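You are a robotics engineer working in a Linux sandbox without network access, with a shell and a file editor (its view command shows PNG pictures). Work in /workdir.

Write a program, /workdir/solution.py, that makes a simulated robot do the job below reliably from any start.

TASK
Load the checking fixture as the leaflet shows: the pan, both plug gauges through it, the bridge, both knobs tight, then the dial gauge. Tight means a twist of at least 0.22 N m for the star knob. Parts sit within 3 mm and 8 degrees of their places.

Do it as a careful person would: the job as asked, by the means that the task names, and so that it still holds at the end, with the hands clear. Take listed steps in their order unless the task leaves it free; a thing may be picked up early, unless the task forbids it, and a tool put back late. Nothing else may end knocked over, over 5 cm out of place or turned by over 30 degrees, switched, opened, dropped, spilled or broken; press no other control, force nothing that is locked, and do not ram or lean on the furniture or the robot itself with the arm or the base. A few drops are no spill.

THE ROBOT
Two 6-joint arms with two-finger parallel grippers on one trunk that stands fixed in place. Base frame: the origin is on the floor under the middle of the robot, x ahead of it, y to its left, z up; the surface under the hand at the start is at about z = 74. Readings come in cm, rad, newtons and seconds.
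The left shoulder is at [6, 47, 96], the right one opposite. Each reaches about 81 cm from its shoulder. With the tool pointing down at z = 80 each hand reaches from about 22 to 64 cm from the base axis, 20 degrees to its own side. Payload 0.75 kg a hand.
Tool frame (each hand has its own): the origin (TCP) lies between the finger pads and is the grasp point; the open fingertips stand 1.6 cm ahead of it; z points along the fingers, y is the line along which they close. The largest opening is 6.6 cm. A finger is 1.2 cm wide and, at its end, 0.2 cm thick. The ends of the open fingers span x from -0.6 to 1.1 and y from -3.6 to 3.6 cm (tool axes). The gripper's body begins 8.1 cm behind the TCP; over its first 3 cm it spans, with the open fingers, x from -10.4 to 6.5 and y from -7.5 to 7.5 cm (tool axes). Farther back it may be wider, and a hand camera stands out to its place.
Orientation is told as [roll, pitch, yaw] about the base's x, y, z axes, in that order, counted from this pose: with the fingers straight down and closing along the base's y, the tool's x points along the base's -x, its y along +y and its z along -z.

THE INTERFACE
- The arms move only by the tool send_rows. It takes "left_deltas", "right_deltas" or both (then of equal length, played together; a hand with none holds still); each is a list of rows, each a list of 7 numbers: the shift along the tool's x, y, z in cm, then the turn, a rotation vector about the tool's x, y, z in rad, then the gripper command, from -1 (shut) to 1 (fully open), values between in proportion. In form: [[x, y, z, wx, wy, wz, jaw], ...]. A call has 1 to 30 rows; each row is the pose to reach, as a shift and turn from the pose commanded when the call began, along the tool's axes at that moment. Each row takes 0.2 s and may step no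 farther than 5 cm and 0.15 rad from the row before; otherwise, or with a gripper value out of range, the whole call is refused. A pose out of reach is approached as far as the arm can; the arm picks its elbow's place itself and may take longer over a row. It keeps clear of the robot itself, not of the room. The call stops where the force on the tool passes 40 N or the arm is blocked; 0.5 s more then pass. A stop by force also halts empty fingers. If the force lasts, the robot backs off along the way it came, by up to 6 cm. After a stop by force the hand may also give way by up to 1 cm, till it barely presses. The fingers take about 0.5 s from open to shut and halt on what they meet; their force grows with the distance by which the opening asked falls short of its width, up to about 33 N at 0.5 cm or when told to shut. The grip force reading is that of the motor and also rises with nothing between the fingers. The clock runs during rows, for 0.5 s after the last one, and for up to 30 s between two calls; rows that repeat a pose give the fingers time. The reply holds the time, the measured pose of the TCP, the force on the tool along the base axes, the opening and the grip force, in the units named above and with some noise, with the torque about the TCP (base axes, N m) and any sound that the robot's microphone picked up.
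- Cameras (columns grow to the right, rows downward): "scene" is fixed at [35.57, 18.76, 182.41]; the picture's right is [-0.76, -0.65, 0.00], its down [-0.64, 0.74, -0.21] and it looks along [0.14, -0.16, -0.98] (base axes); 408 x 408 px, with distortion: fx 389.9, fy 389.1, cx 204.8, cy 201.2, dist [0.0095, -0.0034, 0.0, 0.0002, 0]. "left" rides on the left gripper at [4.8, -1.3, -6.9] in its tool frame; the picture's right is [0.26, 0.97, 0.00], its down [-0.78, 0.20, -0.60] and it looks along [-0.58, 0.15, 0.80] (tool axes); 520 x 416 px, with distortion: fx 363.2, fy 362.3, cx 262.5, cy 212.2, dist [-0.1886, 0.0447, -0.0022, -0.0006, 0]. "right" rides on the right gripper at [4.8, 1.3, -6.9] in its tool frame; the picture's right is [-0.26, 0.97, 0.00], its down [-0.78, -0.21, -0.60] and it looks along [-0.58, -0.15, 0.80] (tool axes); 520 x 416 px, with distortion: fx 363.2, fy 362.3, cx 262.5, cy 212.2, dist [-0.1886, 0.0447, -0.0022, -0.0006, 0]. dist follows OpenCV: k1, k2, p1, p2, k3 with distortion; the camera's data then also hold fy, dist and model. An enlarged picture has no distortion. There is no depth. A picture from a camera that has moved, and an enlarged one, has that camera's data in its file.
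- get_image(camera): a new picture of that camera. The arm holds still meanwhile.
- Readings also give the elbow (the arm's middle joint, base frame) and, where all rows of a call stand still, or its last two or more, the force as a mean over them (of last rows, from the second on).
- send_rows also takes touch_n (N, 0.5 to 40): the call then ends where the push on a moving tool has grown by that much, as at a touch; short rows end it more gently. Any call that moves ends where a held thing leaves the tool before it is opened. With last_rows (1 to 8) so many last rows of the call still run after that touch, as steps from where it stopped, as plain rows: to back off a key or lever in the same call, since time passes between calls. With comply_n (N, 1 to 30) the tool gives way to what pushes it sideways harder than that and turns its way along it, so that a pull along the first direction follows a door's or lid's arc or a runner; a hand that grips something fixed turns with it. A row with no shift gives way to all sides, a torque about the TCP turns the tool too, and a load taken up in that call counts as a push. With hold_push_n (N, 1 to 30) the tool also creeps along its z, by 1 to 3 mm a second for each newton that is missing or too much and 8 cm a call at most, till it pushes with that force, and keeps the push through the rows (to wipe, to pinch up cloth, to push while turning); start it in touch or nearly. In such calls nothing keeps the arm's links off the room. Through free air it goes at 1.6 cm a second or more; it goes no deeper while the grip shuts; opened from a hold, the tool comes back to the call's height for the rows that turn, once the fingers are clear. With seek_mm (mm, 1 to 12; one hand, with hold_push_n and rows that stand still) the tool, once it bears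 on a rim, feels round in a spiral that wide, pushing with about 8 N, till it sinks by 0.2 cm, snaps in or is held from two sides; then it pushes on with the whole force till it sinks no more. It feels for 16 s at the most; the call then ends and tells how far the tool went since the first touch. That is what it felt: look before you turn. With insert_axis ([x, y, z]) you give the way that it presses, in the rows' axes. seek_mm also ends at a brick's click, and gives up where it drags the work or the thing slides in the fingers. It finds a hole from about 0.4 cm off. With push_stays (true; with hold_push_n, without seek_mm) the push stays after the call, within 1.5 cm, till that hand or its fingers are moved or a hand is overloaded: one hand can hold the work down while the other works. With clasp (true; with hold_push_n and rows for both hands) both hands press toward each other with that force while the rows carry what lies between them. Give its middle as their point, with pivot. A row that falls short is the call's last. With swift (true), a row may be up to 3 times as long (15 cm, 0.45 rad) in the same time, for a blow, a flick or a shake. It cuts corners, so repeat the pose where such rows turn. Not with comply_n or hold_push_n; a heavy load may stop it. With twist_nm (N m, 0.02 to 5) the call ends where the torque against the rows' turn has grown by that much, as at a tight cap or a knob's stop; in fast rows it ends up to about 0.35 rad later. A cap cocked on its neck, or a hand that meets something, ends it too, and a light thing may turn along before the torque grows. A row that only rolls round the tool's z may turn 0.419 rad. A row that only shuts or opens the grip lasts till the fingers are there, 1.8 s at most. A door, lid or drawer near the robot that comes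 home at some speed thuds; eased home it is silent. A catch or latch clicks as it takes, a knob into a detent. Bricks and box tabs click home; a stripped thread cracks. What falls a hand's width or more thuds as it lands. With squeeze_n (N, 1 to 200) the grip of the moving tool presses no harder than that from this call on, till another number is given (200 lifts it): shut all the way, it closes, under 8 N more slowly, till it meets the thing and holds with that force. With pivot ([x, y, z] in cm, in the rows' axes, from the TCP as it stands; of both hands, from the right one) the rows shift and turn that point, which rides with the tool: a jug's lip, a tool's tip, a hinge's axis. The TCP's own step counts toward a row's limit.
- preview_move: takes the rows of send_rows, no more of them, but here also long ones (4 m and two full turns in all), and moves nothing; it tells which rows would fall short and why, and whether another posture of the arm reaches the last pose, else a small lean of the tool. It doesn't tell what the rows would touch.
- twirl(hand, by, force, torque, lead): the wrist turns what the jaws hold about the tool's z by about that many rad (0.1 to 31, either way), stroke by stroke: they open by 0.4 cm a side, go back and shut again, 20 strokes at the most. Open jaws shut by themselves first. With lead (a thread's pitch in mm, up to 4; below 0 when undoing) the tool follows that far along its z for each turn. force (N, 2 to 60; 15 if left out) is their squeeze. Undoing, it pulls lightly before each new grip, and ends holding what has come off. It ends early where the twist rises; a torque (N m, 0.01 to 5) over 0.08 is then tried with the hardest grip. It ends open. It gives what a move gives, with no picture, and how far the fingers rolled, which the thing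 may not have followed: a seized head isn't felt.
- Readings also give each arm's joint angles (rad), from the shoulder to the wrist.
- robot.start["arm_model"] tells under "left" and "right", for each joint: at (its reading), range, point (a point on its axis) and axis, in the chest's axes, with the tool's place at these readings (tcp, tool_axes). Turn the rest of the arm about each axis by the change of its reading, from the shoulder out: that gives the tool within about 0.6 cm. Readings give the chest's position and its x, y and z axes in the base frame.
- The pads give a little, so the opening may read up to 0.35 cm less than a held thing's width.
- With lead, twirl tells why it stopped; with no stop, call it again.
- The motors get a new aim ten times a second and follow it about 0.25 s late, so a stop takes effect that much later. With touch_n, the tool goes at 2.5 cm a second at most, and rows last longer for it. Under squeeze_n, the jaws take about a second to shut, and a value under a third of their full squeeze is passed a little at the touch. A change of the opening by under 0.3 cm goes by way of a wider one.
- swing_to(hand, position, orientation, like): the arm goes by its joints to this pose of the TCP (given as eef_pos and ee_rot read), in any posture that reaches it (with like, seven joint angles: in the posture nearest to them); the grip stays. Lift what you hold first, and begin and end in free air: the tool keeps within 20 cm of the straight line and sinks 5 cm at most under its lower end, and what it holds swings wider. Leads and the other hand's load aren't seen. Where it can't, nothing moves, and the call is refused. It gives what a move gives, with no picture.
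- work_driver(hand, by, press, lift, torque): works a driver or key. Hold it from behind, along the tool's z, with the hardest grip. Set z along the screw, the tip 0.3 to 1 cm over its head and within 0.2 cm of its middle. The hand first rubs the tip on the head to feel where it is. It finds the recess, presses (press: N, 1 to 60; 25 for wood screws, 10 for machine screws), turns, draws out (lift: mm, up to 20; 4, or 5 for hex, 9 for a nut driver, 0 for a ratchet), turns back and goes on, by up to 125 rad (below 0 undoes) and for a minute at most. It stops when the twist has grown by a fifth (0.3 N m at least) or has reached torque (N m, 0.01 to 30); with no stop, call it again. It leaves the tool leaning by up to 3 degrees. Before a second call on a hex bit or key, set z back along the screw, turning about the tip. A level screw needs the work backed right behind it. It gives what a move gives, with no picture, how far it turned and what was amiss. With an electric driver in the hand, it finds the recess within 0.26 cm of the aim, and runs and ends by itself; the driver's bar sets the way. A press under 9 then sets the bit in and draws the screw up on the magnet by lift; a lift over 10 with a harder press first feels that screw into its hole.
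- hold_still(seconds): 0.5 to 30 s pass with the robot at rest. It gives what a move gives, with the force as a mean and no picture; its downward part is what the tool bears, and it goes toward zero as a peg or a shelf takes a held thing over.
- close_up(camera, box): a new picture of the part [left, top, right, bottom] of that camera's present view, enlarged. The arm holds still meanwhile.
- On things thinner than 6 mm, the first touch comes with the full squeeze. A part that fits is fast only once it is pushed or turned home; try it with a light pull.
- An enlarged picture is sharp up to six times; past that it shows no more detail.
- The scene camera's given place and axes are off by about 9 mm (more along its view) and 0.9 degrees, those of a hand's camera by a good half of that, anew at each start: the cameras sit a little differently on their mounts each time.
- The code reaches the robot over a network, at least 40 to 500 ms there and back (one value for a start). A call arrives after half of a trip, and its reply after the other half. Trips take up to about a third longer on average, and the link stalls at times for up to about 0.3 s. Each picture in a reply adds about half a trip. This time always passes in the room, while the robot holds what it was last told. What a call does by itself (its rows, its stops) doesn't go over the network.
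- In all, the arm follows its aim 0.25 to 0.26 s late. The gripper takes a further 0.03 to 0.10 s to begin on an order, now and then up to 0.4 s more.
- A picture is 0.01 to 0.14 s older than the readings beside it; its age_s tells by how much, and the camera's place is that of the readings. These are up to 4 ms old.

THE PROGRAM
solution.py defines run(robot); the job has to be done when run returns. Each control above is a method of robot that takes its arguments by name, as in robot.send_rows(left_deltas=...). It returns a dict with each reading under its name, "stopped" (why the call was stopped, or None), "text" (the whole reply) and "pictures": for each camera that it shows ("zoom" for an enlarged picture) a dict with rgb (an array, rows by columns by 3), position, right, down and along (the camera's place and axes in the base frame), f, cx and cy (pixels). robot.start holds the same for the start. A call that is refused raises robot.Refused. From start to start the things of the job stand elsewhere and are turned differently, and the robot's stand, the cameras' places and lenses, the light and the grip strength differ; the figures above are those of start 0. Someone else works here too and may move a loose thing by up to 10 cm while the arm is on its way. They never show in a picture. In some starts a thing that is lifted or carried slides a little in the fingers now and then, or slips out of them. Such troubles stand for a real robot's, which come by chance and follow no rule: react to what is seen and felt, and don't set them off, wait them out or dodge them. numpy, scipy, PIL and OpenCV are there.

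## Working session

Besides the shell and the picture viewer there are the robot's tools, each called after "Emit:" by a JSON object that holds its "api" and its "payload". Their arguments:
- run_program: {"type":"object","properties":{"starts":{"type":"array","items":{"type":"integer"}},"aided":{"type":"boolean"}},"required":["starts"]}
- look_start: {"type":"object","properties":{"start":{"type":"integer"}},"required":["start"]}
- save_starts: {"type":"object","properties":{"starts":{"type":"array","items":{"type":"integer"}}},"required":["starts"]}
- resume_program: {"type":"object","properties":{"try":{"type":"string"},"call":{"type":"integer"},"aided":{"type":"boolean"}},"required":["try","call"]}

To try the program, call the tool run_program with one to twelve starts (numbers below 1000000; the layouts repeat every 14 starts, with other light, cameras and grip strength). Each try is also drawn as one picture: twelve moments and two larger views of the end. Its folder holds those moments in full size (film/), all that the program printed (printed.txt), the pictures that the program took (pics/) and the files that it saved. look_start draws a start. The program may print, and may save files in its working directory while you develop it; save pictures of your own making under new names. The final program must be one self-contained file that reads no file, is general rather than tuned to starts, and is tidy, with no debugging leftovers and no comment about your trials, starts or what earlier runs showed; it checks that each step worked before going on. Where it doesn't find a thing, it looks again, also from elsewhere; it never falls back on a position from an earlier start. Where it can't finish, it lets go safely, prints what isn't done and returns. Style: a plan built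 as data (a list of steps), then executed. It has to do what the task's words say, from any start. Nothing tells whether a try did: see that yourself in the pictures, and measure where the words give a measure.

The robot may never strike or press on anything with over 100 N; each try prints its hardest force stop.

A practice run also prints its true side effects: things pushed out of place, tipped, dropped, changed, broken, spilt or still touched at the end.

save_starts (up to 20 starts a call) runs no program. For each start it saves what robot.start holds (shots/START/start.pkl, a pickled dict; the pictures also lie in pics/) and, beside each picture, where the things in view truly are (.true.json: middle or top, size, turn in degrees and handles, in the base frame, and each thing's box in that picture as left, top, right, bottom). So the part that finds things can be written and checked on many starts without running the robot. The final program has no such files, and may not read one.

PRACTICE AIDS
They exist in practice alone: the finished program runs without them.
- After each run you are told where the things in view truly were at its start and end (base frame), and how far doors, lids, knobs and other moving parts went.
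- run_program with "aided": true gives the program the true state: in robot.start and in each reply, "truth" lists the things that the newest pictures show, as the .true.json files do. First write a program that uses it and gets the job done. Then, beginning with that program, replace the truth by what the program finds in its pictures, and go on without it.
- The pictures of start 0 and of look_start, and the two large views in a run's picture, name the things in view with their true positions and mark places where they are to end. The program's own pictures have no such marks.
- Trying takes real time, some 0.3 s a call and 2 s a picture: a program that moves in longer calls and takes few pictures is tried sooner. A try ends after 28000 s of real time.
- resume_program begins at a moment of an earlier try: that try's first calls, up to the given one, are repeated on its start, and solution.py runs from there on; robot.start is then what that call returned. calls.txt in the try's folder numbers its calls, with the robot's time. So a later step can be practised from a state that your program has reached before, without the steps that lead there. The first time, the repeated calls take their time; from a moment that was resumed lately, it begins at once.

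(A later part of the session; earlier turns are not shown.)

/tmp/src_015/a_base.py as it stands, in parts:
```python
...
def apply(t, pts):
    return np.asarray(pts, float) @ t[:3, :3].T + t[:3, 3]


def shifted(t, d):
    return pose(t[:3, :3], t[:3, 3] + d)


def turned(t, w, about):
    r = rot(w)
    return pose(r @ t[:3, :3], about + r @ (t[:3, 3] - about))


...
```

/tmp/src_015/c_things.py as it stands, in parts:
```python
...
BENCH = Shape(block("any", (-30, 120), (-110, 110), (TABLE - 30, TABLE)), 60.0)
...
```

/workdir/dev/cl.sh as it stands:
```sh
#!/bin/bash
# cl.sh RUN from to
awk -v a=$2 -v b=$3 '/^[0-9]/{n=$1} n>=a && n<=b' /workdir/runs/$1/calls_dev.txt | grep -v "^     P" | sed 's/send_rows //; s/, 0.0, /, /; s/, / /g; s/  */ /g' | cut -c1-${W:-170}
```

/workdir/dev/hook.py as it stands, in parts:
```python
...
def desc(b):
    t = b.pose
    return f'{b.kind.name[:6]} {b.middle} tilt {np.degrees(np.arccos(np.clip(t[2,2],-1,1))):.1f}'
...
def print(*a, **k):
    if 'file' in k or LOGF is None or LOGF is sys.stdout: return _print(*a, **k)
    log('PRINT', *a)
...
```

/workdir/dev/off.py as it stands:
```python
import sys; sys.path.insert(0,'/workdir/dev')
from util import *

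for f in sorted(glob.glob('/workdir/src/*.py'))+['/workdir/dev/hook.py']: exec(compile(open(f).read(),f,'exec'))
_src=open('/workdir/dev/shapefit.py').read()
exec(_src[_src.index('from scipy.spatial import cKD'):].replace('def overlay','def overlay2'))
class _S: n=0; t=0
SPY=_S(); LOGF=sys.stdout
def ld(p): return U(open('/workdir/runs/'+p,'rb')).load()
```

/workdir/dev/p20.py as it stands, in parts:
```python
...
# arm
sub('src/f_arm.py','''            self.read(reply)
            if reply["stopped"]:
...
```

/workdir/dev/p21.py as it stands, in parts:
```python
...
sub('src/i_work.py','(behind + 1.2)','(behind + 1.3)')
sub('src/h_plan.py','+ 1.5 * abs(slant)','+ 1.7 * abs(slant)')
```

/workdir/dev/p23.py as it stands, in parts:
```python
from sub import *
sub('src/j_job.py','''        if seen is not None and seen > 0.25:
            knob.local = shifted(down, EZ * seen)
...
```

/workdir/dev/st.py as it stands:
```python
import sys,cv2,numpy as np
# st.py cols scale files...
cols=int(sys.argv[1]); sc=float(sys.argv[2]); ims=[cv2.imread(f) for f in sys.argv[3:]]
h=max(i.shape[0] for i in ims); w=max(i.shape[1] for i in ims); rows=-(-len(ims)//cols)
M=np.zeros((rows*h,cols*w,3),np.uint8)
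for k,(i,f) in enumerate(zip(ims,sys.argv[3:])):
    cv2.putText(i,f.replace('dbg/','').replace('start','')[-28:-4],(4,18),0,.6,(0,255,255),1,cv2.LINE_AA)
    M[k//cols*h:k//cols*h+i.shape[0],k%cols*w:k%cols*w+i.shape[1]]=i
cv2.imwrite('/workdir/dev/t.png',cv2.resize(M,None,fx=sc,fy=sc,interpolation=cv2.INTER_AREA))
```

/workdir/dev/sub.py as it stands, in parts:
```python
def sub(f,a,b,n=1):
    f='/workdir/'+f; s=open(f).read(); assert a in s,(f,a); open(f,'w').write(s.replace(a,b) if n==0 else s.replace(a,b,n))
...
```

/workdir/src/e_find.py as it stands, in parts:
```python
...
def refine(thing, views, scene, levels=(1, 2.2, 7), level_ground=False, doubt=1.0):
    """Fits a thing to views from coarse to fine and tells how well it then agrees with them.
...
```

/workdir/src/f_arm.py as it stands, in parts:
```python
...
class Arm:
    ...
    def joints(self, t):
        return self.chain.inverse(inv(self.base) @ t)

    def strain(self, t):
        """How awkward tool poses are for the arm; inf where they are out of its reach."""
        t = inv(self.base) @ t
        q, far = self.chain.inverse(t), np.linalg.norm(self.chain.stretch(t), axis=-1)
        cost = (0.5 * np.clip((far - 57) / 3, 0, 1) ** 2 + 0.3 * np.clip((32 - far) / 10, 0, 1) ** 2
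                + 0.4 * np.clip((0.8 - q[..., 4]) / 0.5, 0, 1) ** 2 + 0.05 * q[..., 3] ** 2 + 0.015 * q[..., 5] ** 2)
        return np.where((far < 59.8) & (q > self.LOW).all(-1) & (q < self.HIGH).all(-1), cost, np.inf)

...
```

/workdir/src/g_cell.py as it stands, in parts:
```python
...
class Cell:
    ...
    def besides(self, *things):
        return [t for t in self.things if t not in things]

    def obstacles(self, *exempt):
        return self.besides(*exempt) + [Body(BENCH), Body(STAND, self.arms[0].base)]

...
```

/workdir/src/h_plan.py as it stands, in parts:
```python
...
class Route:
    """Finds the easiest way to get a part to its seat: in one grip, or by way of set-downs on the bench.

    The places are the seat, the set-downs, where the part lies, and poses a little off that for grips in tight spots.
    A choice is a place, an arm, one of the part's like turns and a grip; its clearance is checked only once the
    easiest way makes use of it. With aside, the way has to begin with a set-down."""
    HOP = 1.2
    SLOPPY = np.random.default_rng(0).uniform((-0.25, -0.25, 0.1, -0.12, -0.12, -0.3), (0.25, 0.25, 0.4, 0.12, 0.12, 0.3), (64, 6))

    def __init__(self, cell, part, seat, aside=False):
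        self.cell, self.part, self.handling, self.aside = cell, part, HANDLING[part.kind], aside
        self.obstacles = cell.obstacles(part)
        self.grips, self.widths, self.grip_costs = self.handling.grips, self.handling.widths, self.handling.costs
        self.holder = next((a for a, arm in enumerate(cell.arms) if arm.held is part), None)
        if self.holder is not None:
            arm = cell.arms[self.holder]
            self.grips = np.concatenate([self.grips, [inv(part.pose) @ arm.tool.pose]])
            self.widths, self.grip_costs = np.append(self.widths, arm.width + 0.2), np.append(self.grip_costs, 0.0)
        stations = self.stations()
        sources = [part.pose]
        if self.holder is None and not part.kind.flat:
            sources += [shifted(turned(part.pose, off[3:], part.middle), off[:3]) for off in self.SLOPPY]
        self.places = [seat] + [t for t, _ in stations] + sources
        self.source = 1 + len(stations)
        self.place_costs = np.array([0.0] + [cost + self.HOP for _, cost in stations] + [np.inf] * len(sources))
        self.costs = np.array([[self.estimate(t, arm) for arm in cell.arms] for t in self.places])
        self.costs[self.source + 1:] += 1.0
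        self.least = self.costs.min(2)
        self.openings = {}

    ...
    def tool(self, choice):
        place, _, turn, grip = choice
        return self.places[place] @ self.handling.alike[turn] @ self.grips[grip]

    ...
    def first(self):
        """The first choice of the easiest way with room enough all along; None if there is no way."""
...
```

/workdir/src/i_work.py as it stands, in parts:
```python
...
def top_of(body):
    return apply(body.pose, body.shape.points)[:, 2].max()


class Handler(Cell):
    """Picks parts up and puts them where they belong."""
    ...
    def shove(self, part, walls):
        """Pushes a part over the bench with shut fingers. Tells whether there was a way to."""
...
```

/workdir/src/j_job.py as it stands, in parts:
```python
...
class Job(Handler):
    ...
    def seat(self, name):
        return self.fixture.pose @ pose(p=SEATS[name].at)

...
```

View /workdir/dev/t.png

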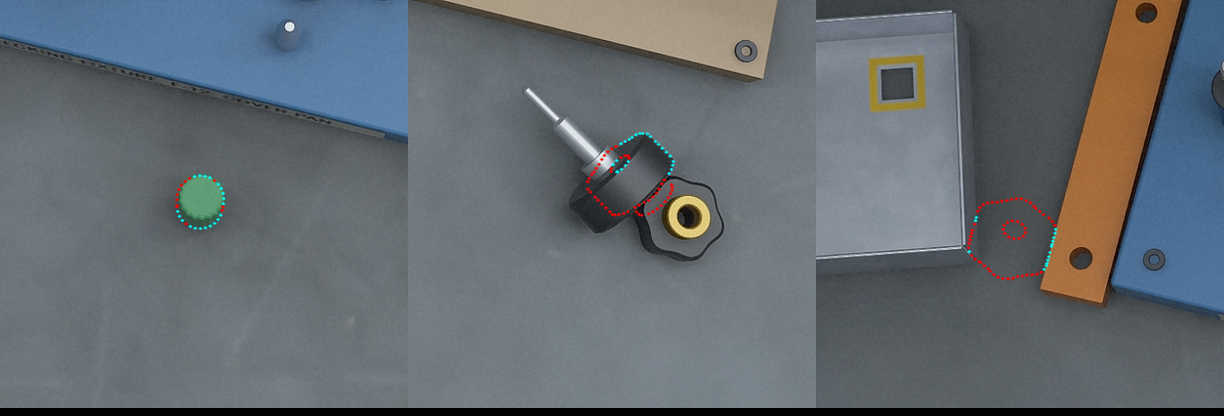

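```bash
cd /workdir/dev && cat > t9.py <<'E'
from off import *
for f in ('0075','0098','0119'):
    c,looks,a=ld(f'015_start18/dbg/{f}_inspect.pkl'); c.failed_grips=[]; c.false_leads=[]; part=a[1]
    refine(part,looks[-2:],c.besides(part))
    for k in range(5):
        r=Route(c,part,c.seat('right knob'),True); ch=r.first()
        if ch is None: break
        arm=c.arms[ch[1]]; print('   q',np.round(arm.joints(r.tool(ch)),3).tolist()); c.failed_grips.append(r.tool(ch))
E
OMP_NUM_THREADS=1 python3 t9.py | cut -c1-150
```

```text
[0 0s] route star k 6.8 r@s56(64,-2) lean43 a80 o1.2 c3.8 > r@86(59,-53) lean5 a80 o1.8 c0.5 > r@86(59,-53) lean55 a30 o1.8 c0.5 > r@0(55,-13) lean30 
   q [0.652, 1.191, 0.736, 0.268, 0.48, 0.032]
[0 0s] route star k 7.8 r@s56(64,-2) lean43 a80 o1.2 c4.8 > r@86(59,-53) lean5 a80 o1.8 c0.5 > r@86(59,-53) lean55 a30 o1.8 c0.5 > r@0(55,-13) lean30 
   q [0.652, 1.191, 0.736, 0.268, 0.48, 0.032]
[0 0s] route star k 10.8 r@s56(64,-2) lean43 a80 o1.2 c7.8 > r@86(59,-53) lean5 a80 o1.8 c0.5 > r@86(59,-53) lean55 a30 o1.8 c0.5 > r@0(55,-13) lean30
   q [0.652, 1.191, 0.736, 0.268, 0.48, 0.032]
[0 0s] route star k inf 
[0 0s] route star k 7.0 r@s56(64,-2) lean44 a80 o0.7 c3.9 > r@86(59,-53) lean5 a80 o1.8 c0.5 > r@86(59,-53) lean55 a30 o1.8 c0.5 > r@0(55,-13) lean30 
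   q [0.656, 1.183, 0.754, 0.257, 0.463, 0.033]
[0 0s] route star k 8.0 r@s56(64,-2) lean44 a80 o0.7 c4.9 > r@86(59,-53) lean5 a80 o1.8 c0.5 > r@86(59,-53) lean55 a30 o1.8 c0.5 > r@0(55,-13) lean30 
   q [0.656, 1.183, 0.754, 0.257, 0.463, 0.033]
[0 0s] route star k 11.0 r@s56(64,-2) lean44 a80 o0.7 c7.9 > r@86(59,-53) lean5 a80 o1.8 c0.5 > r@86(59,-53) lean55 a30 o1.8 c0.5 > r@0(55,-13) lean30
   q [0.656, 1.183, 0.754, 0.257, 0.463, 0.033]
[0 0s] route star k inf 
[0 0s] route star k 6.9 r@s56(64,-2) lean43 a80 o0.7 c3.9 > r@86(59,-53) lean5 a80 o1.8 c0.5 > r@86(59,-53) lean55 a30 o1.8 c0.5 > r@0(55,-13) lean30 
   q [0.66, 1.181, 0.754, 0.212, 0.464, 0.089]
[0 0s] route star k 7.9 r@s56(64,-2) lean43 a80 o0.7 c4.9 > r@86(59,-53) lean5 a80 o1.8 c0.5 > r@86(59,-53) lean55 a30 o1.8 c0.5 > r@0(55,-13) lean30 
   q [0.66, 1.181, 0.754, 0.212, 0.464, 0.089]
[0 0s] route star k 10.9 r@s56(64,-2) lean43 a80 o0.7 c7.9 > r@86(59,-53) lean5 a80 o1.8 c0.5 > r@86(59,-53) lean55 a30 o1.8 c0.5 > r@0(55,-13) lean30
   q [0.66, 1.181, 0.754, 0.212, 0.464, 0.089]
[0 0s] route star k inf 
```

```bash
cd /workdir/dev && cat > t9.py <<'E'
from off import *
class Done(Exception): pass
fl=Handler.free_line
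def f2(c,arm,lines,*a):
    r=fl(c,arm,lines,*a)
    if r is not None:
        print(arm.name,apply(r[0],(0.3,0,1.6)),apply(r[-1],(.3,0,1.6)),r[0][:3,2],r[0][:3,1],arm.joints(r[[0,-1]])); raise Done
Handler.free_line=f2
for f in ('0075','0098','0119'):
    c,looks,a=ld(f'015_start18/dbg/{f}_inspect.pkl'); c.failed_grips=[]; c.false_leads=[]; part=a[1]
    refine(part,looks[-2:],c.besides(part)); print(desc(part), top_of(part))
    walls = [b for b in c.obstacles(part) if b.shape is not BENCH]; t=time.time()
    try: print(c.shove(part,walls))
    except Done: pass
    print(time.time()-t)
E
OMP_NUM_THREADS=1 python3 t9.py | cut -c1-170
```

```text
star k [64.09 -1.33 75.11] tilt 45.8 76.93926792823191
False
1.9235846996307373
star k [63.99 -1.28 75.15] tilt 45.1 76.97195372236196
False
2.2041265964508057
star k [64.   -1.33 75.18] tilt 45.4 77.00148900117226
False
2.46046781539917
```

```bash
cd /workdir/dev && cat > t9.py <<'E'
from off import *
class Done(Exception): pass
fl=Handler.free_line
def f2(c,arm,lines,*a):
    r=fl(c,arm,lines,*a); n=np.isfinite(arm.strain(lines).max(1)).sum(); n0=np.isfinite(arm.strain(lines)[:,0]).sum()
    if n0: print(arm.name,apply(lines[0,0],(0.3,0,1.6)),apply(lines[0,-1],(.3,0,1.6)),n0,n,r is not None)
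Handler.free_line=f2
for f in ('0075',):
    c,looks,a=ld(f'015_start18/dbg/{f}_inspect.pkl'); c.failed_grips=[]; c.false_leads=[]; part=a[1]
    refine(part,looks[-2:],c.besides(part)); print(desc(part), top_of(part),[x.shoulder for x in c.arms])
    walls = [b for b in c.obstacles(part) if b.shape is not BENCH]; t=time.time()
    print(c.shove(part,walls))
E
OMP_NUM_THREADS=1 python3 t9.py | cut -c1-170 | (head -1; tail -14)
```

```text
star k [64.09 -1.33 75.11] tilt 45.8 76.93926792823191 [array([ 8.1 , 46.09, 96.  ]), array([  9.05, -47.51,  96.03])]
left [63.73  0.72 76.04] [64.22 -2.04 76.04] 27 0 False
right [63.73  0.72 76.04] [64.22 -2.04 76.04] 11 7 False
left [61.93 -2.11 74.51] [64.56 -1.16 74.51] 14 0 False
right [61.93 -2.11 74.51] [64.56 -1.16 74.51] 49 4 False
left [61.93 -2.11 76.04] [64.56 -1.16 76.04] 23 4 False
right [61.93 -2.11 76.04] [64.56 -1.16 76.04] 57 16 False
right [64.09 -4.11 74.51] [64.09  2.69 74.51] 34 0 False
right [64.09 -4.11 76.04] [64.09  2.69 76.04] 48 0 False
left [64.09  1.32 74.51] [64.09 -1.48 74.51] 22 0 False
left [64.09  1.32 76.04] [64.09 -1.48 76.04] 28 3 False
right [64.09  1.32 76.04] [64.09 -1.48 76.04] 4 3 False
right [63.62 -4.01 74.51] [64.45  0.72 74.51] 47 0 False
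right [63.62 -4.01 76.04] [64.45  0.72 76.04] 58 4 False
False
```

```bash
cd /workdir/dev && cat > t9.py <<'E'
from off import *
for n,lo,hi in ((250,(-0.25, -0.25, 0.1, -0.12, -0.12, -0.3), (0.25, 0.25, 0.4, 0.12, 0.12, 0.3)),(160,(-0.4, -0.4, 0.1, -0.2, -0.2, -0.35), (0.4, 0.4, 0.6, 0.2, 0.2, 0.35))):
  Route.SLOPPY=np.random.default_rng(0).uniform(lo,hi,(n, 6))
  for f in ('0075','0098','0119'):
    c,looks,a=ld(f'015_start18/dbg/{f}_inspect.pkl'); c.failed_grips=[]; c.false_leads=[]; part=a[1]
    refine(part,looks[-2:],c.besides(part)); t=time.time()
    r=Route(c,part,c.seat('right knob'),True); ch=r.first()
    arm=c.arms[ch[1]]; print('   q',np.round(arm.joints(r.tool(ch)),3).tolist(),Route.SLOPPY[ch[0]-r.source-1],r.tool(ch)[:3,1],round(time.time()-t,1),len(r.openings))
E
OMP_NUM_THREADS=1 python3 t9.py | cut -c1-150
```

```text
[0 0s] route star k 6.6 r@s86(64,-2) lean44 a80 o1.8 c3.6 > r@86(59,-53) lean5 a80 o1.8 c0.5 > r@86(59,-53) lean55 a30 o1.8 c0.5 > r@0(55,-13) lean30 
   q [0.668, 1.175, 0.769, 0.173, 0.442, 0.222] [ 0.05  0.01  0.35  0.04 -0.06  0.26] [-0.41  0.86  0.3 ] 3.7 986
[0 0s] route star k 6.7 r@s190(64,-2) lean42 a90 o1.8 c3.7 > r@86(59,-53) lean5 a90 o1.8 c0.5 > r@86(59,-53) lean55 a30 o1.8 c0.5 > r@0(55,-13) lean30
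   q [0.696, 1.189, 0.727, -0.063, 0.492, 0.414] [ 0.2  -0.24  0.28 -0.1   0.09  0.28] [-0.39  0.9   0.21] 3.8 1092
[0 0s] route star k 6.5 r@s190(64,-2) lean42 a90 o1.8 c3.4 > r@86(59,-53) lean5 a90 o1.8 c0.5 > r@86(59,-53) lean55 a30 o1.8 c0.5 > r@0(55,-13) lean30
   q [0.701, 1.193, 0.716, -0.103, 0.509, 0.461] [ 0.2  -0.24  0.28 -0.1   0.09  0.28] [-0.37  0.9   0.2 ] 4.8 1060
[0 0s] route star k 6.1 r@s33(64,-2) lean41 a70 o1.2 c3.0 > r@86(59,-53) lean15 a70 o1.8 c0.5 > r@86(59,-53) lean55 a30 o1.8 c0.5 > r@0(55,-13) lean30
   q [0.678, 1.181, 0.722, 0.053, 0.527, 0.335] [ 0.02 -0.33  0.59  0.03 -0.2   0.19] [-0.38  0.89  0.26] 1.9 472
[0 0s] route star k 6.0 r@s27(64,-2) lean45 a80 o1.8 c3.0 > r@86(59,-53) lean5 a80 o1.8 c0.5 > r@86(59,-53) lean55 a30 o1.8 c0.5 > r@0(55,-13) lean30 
   q [0.672, 1.154, 0.817, 0.11, 0.386, 0.327] [ 0.36 -0.3   0.53 -0.18 -0.05 -0.05] [-0.36  0.88  0.32] 2.1 521
[0 0s] route star k 5.9 r@s33(64,-2) lean41 a70 o1.8 c2.9 > r@86(59,-53) lean15 a70 o1.8 c0.5 > r@86(59,-53) lean55 a30 o1.8 c0.5 > r@0(55,-13) lean30
   q [0.687, 1.174, 0.733, -0.001, 0.522, 0.394] [ 0.02 -0.33  0.59  0.03 -0.2   0.19] [-0.37  0.9   0.25] 2.2 514
```

```bash
cd /workdir && PYTHONPATH=dev python3 - <<'E'
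from sub import *
F='src/h_plan.py'
sub(F,"(64, 6))","(150, 6))")
sub(F,"            sources += [shifted(turned(part.pose, off[3:], part.middle), off[:3]) for off in self.SLOPPY]",
"            offsets = self.SLOPPY * min(self.widths[0] / 1.8, 1.4)\n            sources += [shifted(turned(part.pose, off[3:], part.middle), off[:3]) for off in offsets]")
F='src/f_arm.py'
sub(F,"""0.3 * np.clip((32 - far) / 10, 0, 1) ** 2
                + 0.4 * np.clip((0.8 - q[..., 4]) / 0.5, 0, 1) ** 2 + 0.05""","""0.3 * np.clip((32 - far) / 10, 0, 1) ** 2
                + 0.4 * np.clip((q[..., 1] - 1.15) / 0.045, 0, 1) ** 2 + 0.4 * np.clip((0.8 - q[..., 4]) / 0.5, 0, 1) ** 2
                + 0.05""")
sub('src/j_job.py',"tries=8","tries=10")
E
cd dev; sed -i 's/^for n,lo,hi in .*/for _ in [0]:/; /Route.SLOPPY=/d' t9.py; OMP_NUM_THREADS=1 python3 t9.py | cut -c1-150; cd ..; ./b.sh
```

```text
[0 0s] route star k 6.3 r@s129(64,-2) lean43 a80 o1.8 c3.3 > r@86(59,-53) lean5 a80 o1.8 c0.5 > r@86(59,-53) lean55 a30 o1.8 c0.5 > r@0(55,-13) lean30
   q [0.677, 1.178, 0.76, 0.064, 0.452, 0.376] [ 0.14 -0.15  0.19  0.02 -0.03  0.14] [-0.35  0.89  0.3 ] 3.2 515
[0 0s] route star k 6.2 r@s48(64,-2) lean46 a80 o1.8 c3.2 > r@86(59,-53) lean5 a80 o1.8 c0.5 > r@86(59,-53) lean55 a30 o1.8 c0.5 > r@0(55,-13) lean30 
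   q [0.672, 1.159, 0.813, 0.15, 0.38, 0.275] [ 0.21 -0.01  0.36  0.05 -0.05  0.16] [-0.38  0.87  0.32] 3.5 562
[0 0s] route star k 6.4 r@s48(64,-2) lean45 a80 o1.8 c3.4 > r@86(59,-53) lean5 a80 o1.8 c0.5 > r@86(59,-53) lean55 a30 o1.8 c0.5 > r@0(55,-13) lean30 
   q [0.676, 1.16, 0.806, 0.099, 0.391, 0.337] [ 0.21 -0.01  0.36  0.05 -0.05  0.16] [-0.36  0.88  0.32] 2.6 638
```

Emit:
{"api": "run_program", "payload": {"starts": [18,105,102,40], "aided": true}}

```text
start 18: the program ran to its end; ended at 1044 s after 767 calls; force stops 0; side effects: none; picture: runs/017_start18/film.png
truly, at the start (base frame, cm): cover pan middle [43.9, 24.3, 75.4], turned 67.0 degrees; round plug gauge middle [36.4, 3.1, 76.2], turned -119.0 degrees; square plug gauge middle [44.7, -30.1, 76.2], turned -124.0 degrees; clamp bridge middle [57.9, 28.8, 74.6], turned -84.0 degrees; dial gauge middle [42.1, -14.8, 75.3], turned -35.0 degrees; star knob middle [61.7, -0.4, 75.2], turned -82.0 degrees; star knob middle [62.0, -33.0, 75.0], turned -145.0 degrees
truly, at the end (base frame, cm): cover pan middle [53.4, 0.8, 79.6], turned -127.0 degrees; round plug gauge middle [36.4, 3.1, 76.2], turned -119.0 degrees; square plug gauge middle [44.7, -30.1, 76.2], turned -124.0 degrees; clamp bridge middle [57.9, 28.8, 74.6], turned -84.0 degrees; dial gauge middle [42.1, -14.8, 75.3], turned -35.0 degrees; star knob middle [57.5, -50.8, 75.7], turned -179.0 degrees; star knob middle [62.0, -33.0, 75.0], turned -145.0 degrees
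NOT DONE seat the pan

start 105: the program ran to its end; ended at 1802 s after 965 calls; force stops 0; side effects: none; picture: runs/017_start105/film.png
truly, at the start (base frame, cm): 
truly, at the end (base frame, cm): cover pan middle [52.0, -1.0, 78.7], turned -90.0 degrees; round plug gauge middle [49.2, 3.5, 78.6], turned -160.0 degrees; square plug gauge middle [54.8, -5.5, 78.4], turned 90.0 degrees; clamp bridge middle [52.0, -1.0, 80.7], turned -90.0 degrees; dial gauge middle [52.0, -1.0, 80.5], turned -146.0 degrees; star knob middle [52.0, 9.6, 82.5], turned -152.0 degrees; star knob middle [52.0, -11.6, 82.1], turned 168.0 degrees
ALL DONE

start 102: the program ran to its end; ended at 1429 s after 764 calls; force stops 0; side effects: none; picture: runs/017_start102/film.png
truly, at the start (base frame, cm): cover pan middle [43.9, 24.3, 75.4], turned 67.0 degrees; round plug gauge middle [36.4, 3.1, 76.2], turned -119.0 degrees; square plug gauge middle [44.7, -30.1, 76.2], turned -124.0 degrees; clamp bridge middle [57.9, 28.8, 74.6], turned -84.0 degrees; dial gauge middle [42.1, -14.8, 75.3], turned -35.0 degrees; star knob middle [61.7, -0.4, 75.2], turned -82.0 degrees; star knob middle [62.0, -33.0, 75.0], turned -145.0 degrees
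truly, at the end (base frame, cm): cover pan middle [52.0, -1.0, 78.6], turned -90.0 degrees; round plug gauge middle [49.2, 3.5, 78.4], turned -94.0 degrees; square plug gauge middle [54.8, -5.5, 78.4], turned -90.0 degrees; clamp bridge middle [52.0, -1.0, 80.6], turned -90.0 degrees; dial gauge middle [52.1, -1.0, 80.4], turned 133.0 degrees; star knob middle [52.0, -11.6, 82.2], turned 168.0 degrees; star knob middle [52.0, 9.6, 82.2], turned 29.0 degrees
ALL DONE

start 40: the program ran to its end; ended at 1403 s after 714 calls; force stops 0; side effects: none; picture: runs/017_start40/film.png
truly, at the start (base frame, cm): cover pan middle [40.8, 25.6, 75.4], turned -45.0 degrees; round plug gauge middle [38.9, -0.7, 76.2], turned 74.0 degrees; square plug gauge middle [41.9, -31.8, 76.2], turned -96.0 degrees; clamp bridge middle [55.6, 32.7, 74.6], turned -101.0 degrees; dial gauge middle [61.2, -9.6, 76.3], turned -92.0 degrees; star knob middle [58.7, -44.5, 75.0], turned -127.0 degrees; star knob middle [41.6, -13.0, 75.0], turned 124.0 degrees
truly, at the end (base frame, cm): cover pan middle [52.0, -1.0, 78.6], turned -90.0 degrees; round plug gauge middle [49.2, 3.5, 78.4], turned 104.0 degrees; square plug gauge middle [54.8, -5.5, 78.4], turned 90.0 degrees; clamp bridge middle [52.0, -1.0, 80.6], turned 90.0 degrees; dial gauge middle [52.0, -1.0, 80.4], turned 97.0 degrees; star knob middle [52.0, 9.6, 82.2], turned 31.0 degrees; star knob middle [52.0, -11.6, 82.2], turned 83.0 degrees
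ALL DONE
```

```bash
cd /workdir; grep -v " route " runs/017_start18/log.txt | sed -n '14,75p' | cut -c1-190
```

```text
[65 131s] calibrated right base [ 0.7   0.44 -0.03] [-0.11 -0.1   0.1 ] off [-0.01  0.84 -0.79 -2.13  3.46 -0.2 ] mount [ 0.05 -0.35  0.43] [-0.26 -0.34 -0.33] chi [1.0, 21.0, 4.0, 6.0, -1.0
[66 132s] CHECKPOINT calibrate the right arm
[66 132s] STEP get all parts within reach
[72 162s] inspect right star k [61.74 -0.34 75.17] tilt 45.1 moved [-0.04 -0.17 -0.14] low -0.14 score 0.49
[81 184s] settle 3 [ 0.49 -0.84 -0.48]
[86 189s] gauge S star k [61.85 -0.65 79.23] tilt 45.9 score 0.59 change [-0.52 -0.52  1.53]mm [12.32  0.02  8.54]deg
[86 189s] picked star knob width 3.22 of 3.3
[90 197s] gauge S star k [ 57.06 -50.95  78.85] tilt 85.4 score 0.38 change [0.03 0.03 0.1 ]mm [0.2  0.46 0.01]deg
[92 202s] trim 0 calls; miss [-2.14  1.46  0.19] [0.34 0.69 0.41] above 1.35
[98 208s] press 6 calls; above -0.33 off [-1.43  0.53 -3.31] [0.08 0.52 0.39] F [2.4, -1.5, 3.8]
[102 214s] CHECKPOINT get all parts within reach
[102 214s] STEP seat the pan
[108 225s] inspect left pan [44.1  24.46 75.4 ] tilt 0.0 moved [ 0.   -0.13 -0.  ] low -0.00 score 0.55
[115 237s] settle 1 [-0.18 -0.42  1.14]
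[120 242s] gauge S pan [44.   24.55 79.28] tilt 2.4 score 0.38 change [ 1.44 -0.98 -1.27]mm [-1.24  1.39 -0.19]deg
[120 242s] picked pan width 0.16 of 0.2
[122 254s]   ! send_rows stopped in row 11 (left hand): the held thing left the tool; the commanded pose is now the measured one []
[122 254s] PRINT Trying again: the left arm was stopped on its way
[127 255s] find pan NONE
[136 270s] find pan NONE
[140 270s] find pan pan [52.51 -9.61 75.4 ] tilt 0.0
[146 293s] fail inspect pan [51.51 -9.11 75.4 ] tilt 0.0 0.1463590331484395
[146 293s] PRINT Trying again: the pan isn't where it was
[152 293s] find pan pan [55.28  0.29 75.4 ] tilt 0.0
[158 315s] fail inspect pan [53.03 -0.38 75.4 ] tilt 0.0 0.09116582910673261
[158 315s] PRINT Trying again: the pan isn't where it was
[164 315s] find pan NONE
[171 331s] find pan NONE
[175 331s] find pan NONE
[180 331s] find pan NONE
[181 331s] find pan NONE
[183 331s] find pan NONE
[186 331s] find pan NONE
[192 331s] find pan NONE
[193 331s] find pan NONE
[194 331s] find pan NONE
[196 331s] find pan NONE
[200 331s] find pan NONE
[206 369s] find pan NONE
[213 376s] find pan NONE
[216 385s] find pan NONE
[220 389s] find pan NONE
[224 394s] find pan NONE
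[232 402s] find pan pan [52.31  8.6  75.4 ] tilt 0.0
[238 419s] fail inspect pan [52.14  8.58 75.4 ] tilt 0.0 0.2500184461328573
[238 419s] PRINT Trying again: the pan isn't where it was
[241 419s] find pan NONE
[249 439s] find pan NONE
[253 439s] find pan NONE
[258 439s] find pan NONE
[259 439s] find pan NONE
[261 439s] find pan NONE
[263 439s] find pan NONE
[269 439s] find pan NONE
[270 439s] find pan NONE
[271 439s] find pan NONE
[273 439s] find pan NONE
[277 439s] find pan NONE
[283 474s] find pan NONE
[290 484s] find pan NONE
[293 494s] find pan NONE
[296 498s] find pan NONE
```

```bash
cd /workdir && grep -v " route \| settle \|CHECKP" runs/017_start105/log.txt | sed -n '/STEP get all/,/STEP put the left knob/p' | cut -c1-170; grep -E "turned|way_left|look_over" runs/017_start105/log.txt | cut -c1-400
```

```text
[84 166s] STEP get all parts within reach
[93 166s] find star knob NONE
[96 180s] find star knob star k [ 40.47 -37.18  75.05] tilt 4.0
[102 199s] inspect left bridge [54.91 14.47 74.59] tilt 0.0 moved [-0.02 -0.02 -0.  ] low 0.00 score 0.57
[108 209s] inspect left pan [45.57 27.07 75.4 ] tilt 0.0 moved [-0.01 -0.07 -0.  ] low -0.00 score 0.59
[122 230s] gauge S pan [45.29 27.33 78.94] tilt 0.8 score 0.65 change [ 0.43 -0.13  0.7 ]mm [-0.86 -0.07 -0.08]deg
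[122 230s] picked pan width 0.14 of 0.2
[126 238s] gauge S pan [28.66  5.17 77.78] tilt 0.7 score 0.43 change [ 0.44  3.34 16.16]mm [-0.53 -0.51 -0.17]deg
[129 245s] trim 1 calls; miss [ 0.72 -1.14  0.23] [-0.21  0.19  0.07] above 1.22
[138 255s] press 9 calls; above -0.25 off [-0.85  0.86 -2.49] [0.17 0.54 0.06] F [-3.1, 5.5, -1.6]
[141 259s] PRINT Trying again: the bridge was hemmed in
[147 275s] inspect left bridge [54.94 14.45 74.59] tilt 0.0 moved [ 0.02 -0.02 -0.  ] low -0.00 score 0.55
[155 316s] PRINT Trying again: the bridge was hemmed in
[157 316s] find bridge bridge [50.94 14.44 74.59] tilt 0.0
[163 334s] inspect left bridge [50.88 14.3  74.59] tilt 0.0 moved [-0.06 -0.14 -0.  ] low -0.00 score 0.36
[169 352s] inspect right pan [28.9   4.55 75.16] tilt 0.6 moved [-0.02 -0.25  0.  ] low -0.32 score 0.40
[181 372s] gauge S pan [28.96  4.42 79.27] tilt 0.3 score 0.70 change [-1.1   0.36 -1.71]mm [ 0.63 -0.54  0.1 ]deg
[181 372s] picked pan width 0.14 of 0.2
[186 384s] gauge S pan [ 54.85 -51.31  79.46] tilt 0.6 score 0.61 change [ 0.17 -0.01 -0.84]mm [ 0.45  0.01 -0.01]deg
[188 389s] trim 1 calls; miss [-2.41 -0.28 -0.02] [-0.38  0.69 -0.36] above 1.06
[193 395s] press 5 calls; above 0.02 off [-0.06 -0.16  0.23] [-0.21  0.15 -0.2 ] F [-4.5, -0.4, 6.4]
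[196 400s] PRINT Trying again: the bridge was hemmed in
[200 414s] inspect left bridge [50.76 14.43 74.59] tilt 0.0 moved [-0.12  0.13 -0.  ] low -0.00 score 0.45
[213 453s] PRINT Trying again: the bridge was hemmed in
[215 453s] find bridge bridge [46.63 14.35 74.59] tilt 0.0
[221 472s] inspect left bridge [46.56 14.33 74.59] tilt 0.0 moved [-0.07 -0.02  0.  ] low 0.00 score 0.52
[235 517s] PRINT Trying again: the bridge was hemmed in
[236 524s] STEP seat the pan
[242 534s] inspect right pan [ 55.01 -51.27  75.42] tilt 0.3 moved [-0.01 -0.   -0.  ] low -0.01 score 0.64
[255 555s] gauge S pan [ 54.95 -51.19  79.5 ] tilt 0.9 score 0.61 change [-0.2   0.3  -0.19]mm [1.   0.12 0.32]deg
[255 555s] picked pan width 0.14 of 0.2
[262 570s] gauge W pan [51.44 -1.41 83.95] tilt 0.6 score 0.59 change [0.21 0.16 0.45]mm [ 0.36 -0.48  0.06]deg
[268 577s] gauge W pan [51.93 -1.19 81.18] tilt 0.9 score 0.56 change [0.02 0.01 0.18]mm [-0.12  0.03  0.04]deg
[268 577s] trim 0 calls; miss [-0.35 -1.05 -0.39] [-0.02 -0.03 -0.04] above 1.00
[283 595s] press 15 calls; above -0.03 off [-0.32  0.04 -0.26] [-0.01  0.19  0.1 ] F [-1.9, -1.4, 2.6]
[289 600s] located pan [51.78 -1.29 78.51] tilt 0.1 in fixture [-0.01 -0.04  3.11] moved [ 0.01 -0.05 -0.11] score 0.66
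[289 600s] sits pan True [-0.04 -0.38 -0.69]
[290 603s] STEP put the round plug gauge through the pan
[297 626s] inspect left round  [39.03 -4.44 76.19] tilt 0.2 moved [-0.15 -0.03 -0.06] low -0.01 score 0.71
[310 650s] gauge S round  [39.01 -4.55 80.33] tilt 0.5 score 0.53 change [-0.59  0.15  0.82]mm [ 0.05  0.27 -0.12]deg
[310 650s] picked round plug gauge width 1.66 of 1.78
[317 663s] gauge W round  [49.05  3.09 82.47] tilt 1.5 score 0.70 change [ 0.7  -0.16 -1.  ]mm [-0.09 -0.57  0.27]deg
[323 671s] gauge W round  [48.76  3.41 80.48] tilt 0.2 score 0.75 change [-0.01  0.01  0.05]mm [ 0.07 -0.05 -0.08]deg
[324 674s] trim 1 calls; miss [-0.58  0.08 -0.16] [-0.01 -0.4  -0.39] above 0.96
[339 690s] press 15 calls; above 0.02 off [ 0.32 -0.47  0.2 ] [-0.01 -0.32 -0.29] F [-11.4, 12.6, 4.1]
[345 695s] located round  [48.91  3.21 78.39] tilt 0.1 in fixture [-2.83  4.5   2.19] moved [-0.01 -0.02 -0.04] score 0.60
[345 695s] sits round plug True [-0.31 -0.05  0.06]
[346 698s] STEP put the square plug gauge through the pan
[353 717s] inspect right square [ 62.1  -16.18  76.28] tilt 0.1 moved [-0.03  0.02  0.08] low 0.08 score 0.77
[368 741s] gauge S square [ 61.75 -16.39  80.12] tilt 0.9 score 0.55 change [0.08 0.13 0.24]mm [-0.67 -0.59 -0.33]deg
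[368 741s] picked square plug gauge width 1.58 of 1.65
[375 753s] gauge W square [54.48 -5.69 83.03] tilt 0.7 score 0.55 change [ 0.43 -0.23 -0.38]mm [0.05 0.89 0.29]deg
[380 758s] gauge W square [54.72 -5.85 80.21] tilt 0.6 score 0.58 change [ 0.12  0.29 -0.06]mm [ 0.07 -0.03 -0.23]deg
[383 763s] trim 3 calls; miss [-0.37  0.01 -0.11] [-0.43  0.7   0.  ] above 0.97
[398 780s] press 15 calls; above 0.03 off [0.63 0.8  0.33] [-0.32  0.43  0.09] F [6.1, 7.0, 7.9]
[404 786s] located square [54.67 -5.67 78.4 ] tilt 0.4 in fixture [ 2.85 -4.43  2.2 ] moved [-0.03 -0.04 -0.03] score 0.55
[404 786s] sits square plug True [0.41 0.56 0.17]
[405 788s] STEP lay the bridge over the studs
[411 799s] inspect left bridge [56.3  31.73 74.6 ] tilt 0.0 moved [0.04 0.04 0.  ] low 0.02 score 0.77
[423 816s] gauge S bridge [56.25 31.73 78.82] tilt 0.4 score 0.68 change [ 0.24 -0.07  0.02]mm [-0.18  0.25 -0.06]deg
[423 816s] picked bridge width 2.57 of 2.6
[428 830s] gauge S bridge [28.76  4.92 79.42] tilt 0.5 score 0.37 change [0.21 0.08 0.15]mm [-0.21 -0.23 -0.08]deg
[430 836s] trim 1 calls; miss [ 0.15 -0.73 -0.  ] [-0.54 -0.56  0.23] above 0.85
[436 842s] press 6 calls; above -0.04 off [ 1.16 -0.43 -0.35] [-0.54 -0.84  0.24] F [0.7, -0.9, 9.1]
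[446 868s] inspect right bridge [29.2   4.77 74.52] tilt 11.7 moved [ 0.09  0.07 -0.03] low -0.32 score 0.59
[446 868s] PRINT Trying again: there is no way to take the bridge
[454 892s] inspect left bridge [29.13  4.68 74.6 ] tilt 0.1 moved [-0.07 -0.09  0.08] low 0.01 score 0.65
[471 924s] gauge S bridge [29.08  4.58 78.87] tilt 1.9 score 0.74 change [-0.35  0.16  0.6 ]mm [ 1.17 -0.21 -1.31]deg
[471 924s] picked bridge width 2.57 of 2.6
[478 936s] gauge W bridge [51.67 -1.5  87.75] tilt 2.3 score 0.80 change [ 0.52 -0.17 -0.33]mm [-2.22  0.07  1.32]deg
[484 943s] gauge W bridge [51.83 -1.27 84.42] tilt 1.4 score 0.79 change [-0.03 -0.03  0.09]mm [ 0.38  0.03 -0.28]deg
[485 946s] trim 1 calls; miss [-0.82  0.27  0.13] [-0.23 -0.5  -0.09] above 1.38
[525 990s] press 40 calls; above 0.00 off [0.67 1.   0.04] [ 0.15 -0.02 -0.  ] F [-1.5, -3.3, 6.6]
[531 995s] located bridge [51.8  -1.18 80.56] tilt 0.2 in fixture [0.02 0.08 5.96] moved [-0.04 -0.03 -0.03] score 0.62
[531 995s] sits bridge True [ 0.16  0.77 -0.21]
[532 998s] STEP put the left knob on its stud
[676 1253s] turned (0.0, True)  300:3 300:-0 299:6 299:6 299:10 300:2 216:9
[683 1265s] way_left left knob 0.2412516758986356 reckoned -2.886579864025407e-15
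[858 1614s] turned (np.float64(-0.1493837755878856), True)  299:2 299:2 299:10 299:0 299:4 299:4 128:2 128:8 128:2 128:15 127:-1T 6:-33T
[865 1625s] way_left right knob -0.1134632995958953 reckoned -2.886579864025407e-15
[886 1668s] turned (np.float64(-0.013139525882849364), True)  28:-27T 10:-19T
[893 1678s] way_left left knob 0.17912545964442184 reckoned -2.886579864025407e-15
[964 1800s] look_over {'pan': 0.53, 'round plug': 0.58, 'square plug': 0.6, 'bridge': 0.19, 'left knob': 0.26, 'right knob': 0.51, 'dial': 0.71}
```

```bash
cd /workdir && for d in runs/01[57]_*; do echo -n "$(basename $d): "; grep -E "way_left|sits (left|right) knob" $d/log.txt | awk '{ if ($3=="sits") printf " [sits %s %s]", substr($4,1,1), $NF; else printf " %s%s", substr($4,1,1), substr($6,1,5)}'; echo; done; grep -v " route " runs/017_start105/log.txt | sed -n '/STEP put the left knob/,/STEP put the right knob/p' | tail -22 | cut -c1-170
```

```text
015_start18: 
015_start2:  [sits l -0.01]] l0.055 [sits r -0.15]] r-0.07 l0.016
015_start21:  [sits l ]] l0.044 [sits r -0.14]] r-0.04 l0.009
015_start29: 
015_start31:  [sits l -0.13]] l-0.00 [sits r -0.06]] r-0.04 l-0.04
015_start33:  [sits l -0.12]] l-0.03 [sits r -0.44]] r-0.03 l-0.02
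015_start34:  [sits l 0.08]] l0.008 [sits r 0.08]] r-0.05 r-0.04 l0.044
015_start36:  [sits l -0.19]] l0.019 [sits r 0.03]] r-0.08 r-0.12 r-0.15 r-0.10 r-0.09 l0.003 l0.024
015_start38:  [sits l -0.11]] l0.080 [sits r 0.03]] r-0.08 r-0.04 l-0.02
015_start40: 
015_start42:  [sits l -0.34]] l0.075 [sits r -0.14]] r-0.07 l0.048
015_start5:  [sits l 0.17]] l0.014 [sits r -0.22]] r-0.03 l-0.01
017_start102:  [sits l -0.09]] l0.044 [sits r -0.45]] r-0.14 l0.003
017_start105:  [sits l -0.13]] l0.241 [sits r -0.23]] r-0.11 l0.179
017_start18: 
017_start40:  [sits l -0.19]] l-0.01 [sits r -0.13]] r-0.06 l-0.05
[586 1099s] gauge S star k [29.06 -1.54 79.45] tilt 1.1 score 0.61 change [-0.83  0.14 -0.22]mm [-0.01 -0.04  0.09]deg
[586 1099s] picked star knob width 3.28 of 3.3
[593 1111s] gauge W star k [51.75  9.6  86.56] tilt 0.1 score 0.71 change [ 0.4  -0.14 -0.57]mm [-0.28  1.33  0.35]deg
[599 1118s] gauge W star k [51.85  9.35 84.7 ] tilt 1.0 score 0.69 change [0.25 0.16 0.  ]mm [0.37 0.03 0.28]deg
[600 1121s] trim 1 calls; miss [-0.61 -0.17 -0.06] [-0.29  0.13 -0.45] above 1.20
[611 1133s] press 11 calls; above 0.05 off [-0.04  0.22  0.55] [ 0.05  0.16 -0.02] F [-3.7, 4.3, 9.2]
[617 1138s] located star k [51.73  9.32 82.86] tilt 0.2 in fixture [ 0.04 10.58  7.87] moved [ 0.05 -0.03 -0.09] score 0.57
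[617 1138s] sits left knob True [ 0.44 -0.25 -0.13]
[618 1140s] CHECKPOINT put the left knob on its stud
[618 1140s] STEP run the left knob down
[618 1140s] stroke left 300 [0. 0. 1.] lean [5. 5. 5.]
[623 1157s] settle 2 [-0.33 -0.87 -1.81]
[629 1169s] settle 1 [ 0.09  0.69 -0.02]
[642 1189s] settle 8 [-1.41  0.55 -2.62]
[649 1204s] settle 2 [-0.18  0.77  1.83]
[658 1219s] settle 4 [ 0.45 -0.71 -0.4 ]
[664 1232s] settle 1 [0.12 0.21 0.65]
[672 1246s] settle 3 [-0.7   0.07 -1.05]
[676 1253s] turned (0.0, True)  300:3 300:-0 299:6 299:6 299:10 300:2 216:9
[683 1265s] way_left left knob 0.2412516758986356 reckoned -2.886579864025407e-15
[684 1267s] CHECKPOINT run the left knob down
[684 1267s] STEP put the right knob on its stud
```

```bash
cd /workdir && python3 dev/st.py 1 1.0 runs/017_start18/dbg/0146_FAIL*.jpg runs/017_start105/dbg/0683_wayleft.jpg; W=150 dev/cl.sh 017_start105 640 660 | grep -v "^ "
```

```text
640 1186.4 left n2 p[52.01 9.84 84.71] F[1.4 -0.2 -0.3] T[0.08 0.1 0.0] w5.6 g0.1 q[0.668 0.937 0.778 0.031 1.339 2.59]
641 1187.5 left n2 p[51.88 9.94 83.92] F[-6.4 5.1 0.6] T[0.02 0.04 -0.02] w5.6 g0.0 q[0.67 0.953 0.773 0.031 1.344 2.59]
642 1188.6 left n2 p[51.85 9.95 83.93] F[-7.1 5.7 -1.7] T[-0.1 -0.15 0.01] w5.6 g0.0 q[0.67 0.953 0.773 0.031 1.346 2.59]
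643 1189.9 left n2 p[51.93 10.0 83.95] F[-9.4 7.7 0.4] T[-0.08 -0.15 -0.02] w3.29 g32.8 q[0.668 0.953 0.771 0.03 1.344 2.592]
644 1193.6 left n15 p[51.94 9.9 83.75] F[0.1 -0.6 -0.8] T[-0.4 -0.14 0.05] w3.28 g33.0 q[0.668 0.949 0.785 0.033 1.326 -2.634]
645 1194.7 left n2 p[51.94 9.9 83.75] F[5.6 -4.2 0.5] T[0.02 0.12 -0.03] w3.28 g33.1 q[0.668 0.949 0.785 0.033 1.326 -2.637]
646 1196.0 left n2 p[51.92 9.94 83.45] F[4.5 -4.4 -1.1] T[-0.05 0.04 -0.02] w5.56 g0.0 q[0.668 0.949 0.798 0.031 1.314 -2.635]
647 1199.5 left n14 p[51.95 9.92 83.56] F[-3.1 3.3 -1.9] T[-0.14 -0.06 -0.02] w5.56 g0.2 q[0.668 0.949 0.794 0.031 1.318 2.587]
648 1202.4 left n11 p[51.9 10.04 84.26] F[-13.3 9.7 -1.0] T[-0.12 -0.1 0.01] w5.56 g0.0 q[0.668 0.934 0.803 0.03 1.321 2.587]
649 1203.5 left n2 p[51.95 9.99 84.28] F[-2.2 1.3 -0.2] T[0.11 0.11 0.01] w5.56 g0.1 q[0.668 0.934 0.803 0.03 1.318 2.587]
650 1204.9 left n2 p[51.96 9.88 84.29] F[-6.0 4.4 -1.4] T[-0.1 -0.26 0.01] w3.29 g32.6 q[0.668 0.934 0.801 0.031 1.316 2.585]
651 1208.5 left n15 p[51.97 9.9 84.32] F[-7.8 5.9 0.2] T[-0.36 -0.06 0.05] w3.28 g32.1 q[0.668 0.932 0.805 0.031 1.312 -2.634]
652 1209.6 left n2 p[51.99 9.89 84.31] F[4.4 -3.7 3.8] T[0.11 0.21 -0.06] w3.28 g32.4 q[0.668 0.93 0.805 0.031 1.311 -2.632]
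653 1210.9 left n2 p[52.06 9.85 84.32] F[5.7 -4.3 -0.4] T[0.09 0.15 -0.04] w5.58 g0.0 q[0.668 0.93 0.806 0.03 1.306 -2.632]
654 1214.4 left n14 p[51.99 9.85 84.36] F[-5.1 2.2 -1.7] T[-0.02 -0.11 -0.04] w5.58 g0.0 q[0.668 0.93 0.806 0.033 1.309 2.576]
655 1215.5 left n2 p[52.02 9.84 84.08] F[0.8 -1.0 2.6] T[0.14 0.08 -0.03] w5.58 g0.1 q[0.668 0.93 0.815 0.033 1.295 2.581]
656 1216.6 left n2 p[52.09 9.77 83.97] F[11.4 -8.9 -0.2] T[0.13 0.17 -0.02] w5.58 g0.0 q[0.668 0.93 0.819 0.033 1.286 2.581]
657 1217.7 left n2 p[52.0 9.85 83.95] F[9.8 -8.1 -0.1] T[0.08 0.04 -0.01] w5.58 g0.1 q[0.668 0.93 0.82 0.033 1.29 2.581]
658 1218.8 left n2 p[52.0 9.86 83.95] F[2.2 -2.6 -0.8] T[-0.02 -0.07 0.0] w5.58 g0.1 q[0.668 0.93 0.82 0.033 1.29 2.581]
659 1220.6 left n2 p[51.95 9.9 83.97] F[-6.4 4.8 -2.0] T[-0.17 -0.24 -0.07] w3.24 g33.1 q[0.668 0.925 0.827 0.035 1.286 2.581]
660 1224.3 left n15 p[52.03 9.92 83.89] F[-4.7 2.8 -0.9] T[-0.31 -0.13 0.09] w3.2 g31.8 q[0.667 0.929 0.824 0.035 1.286 -2.641]
```

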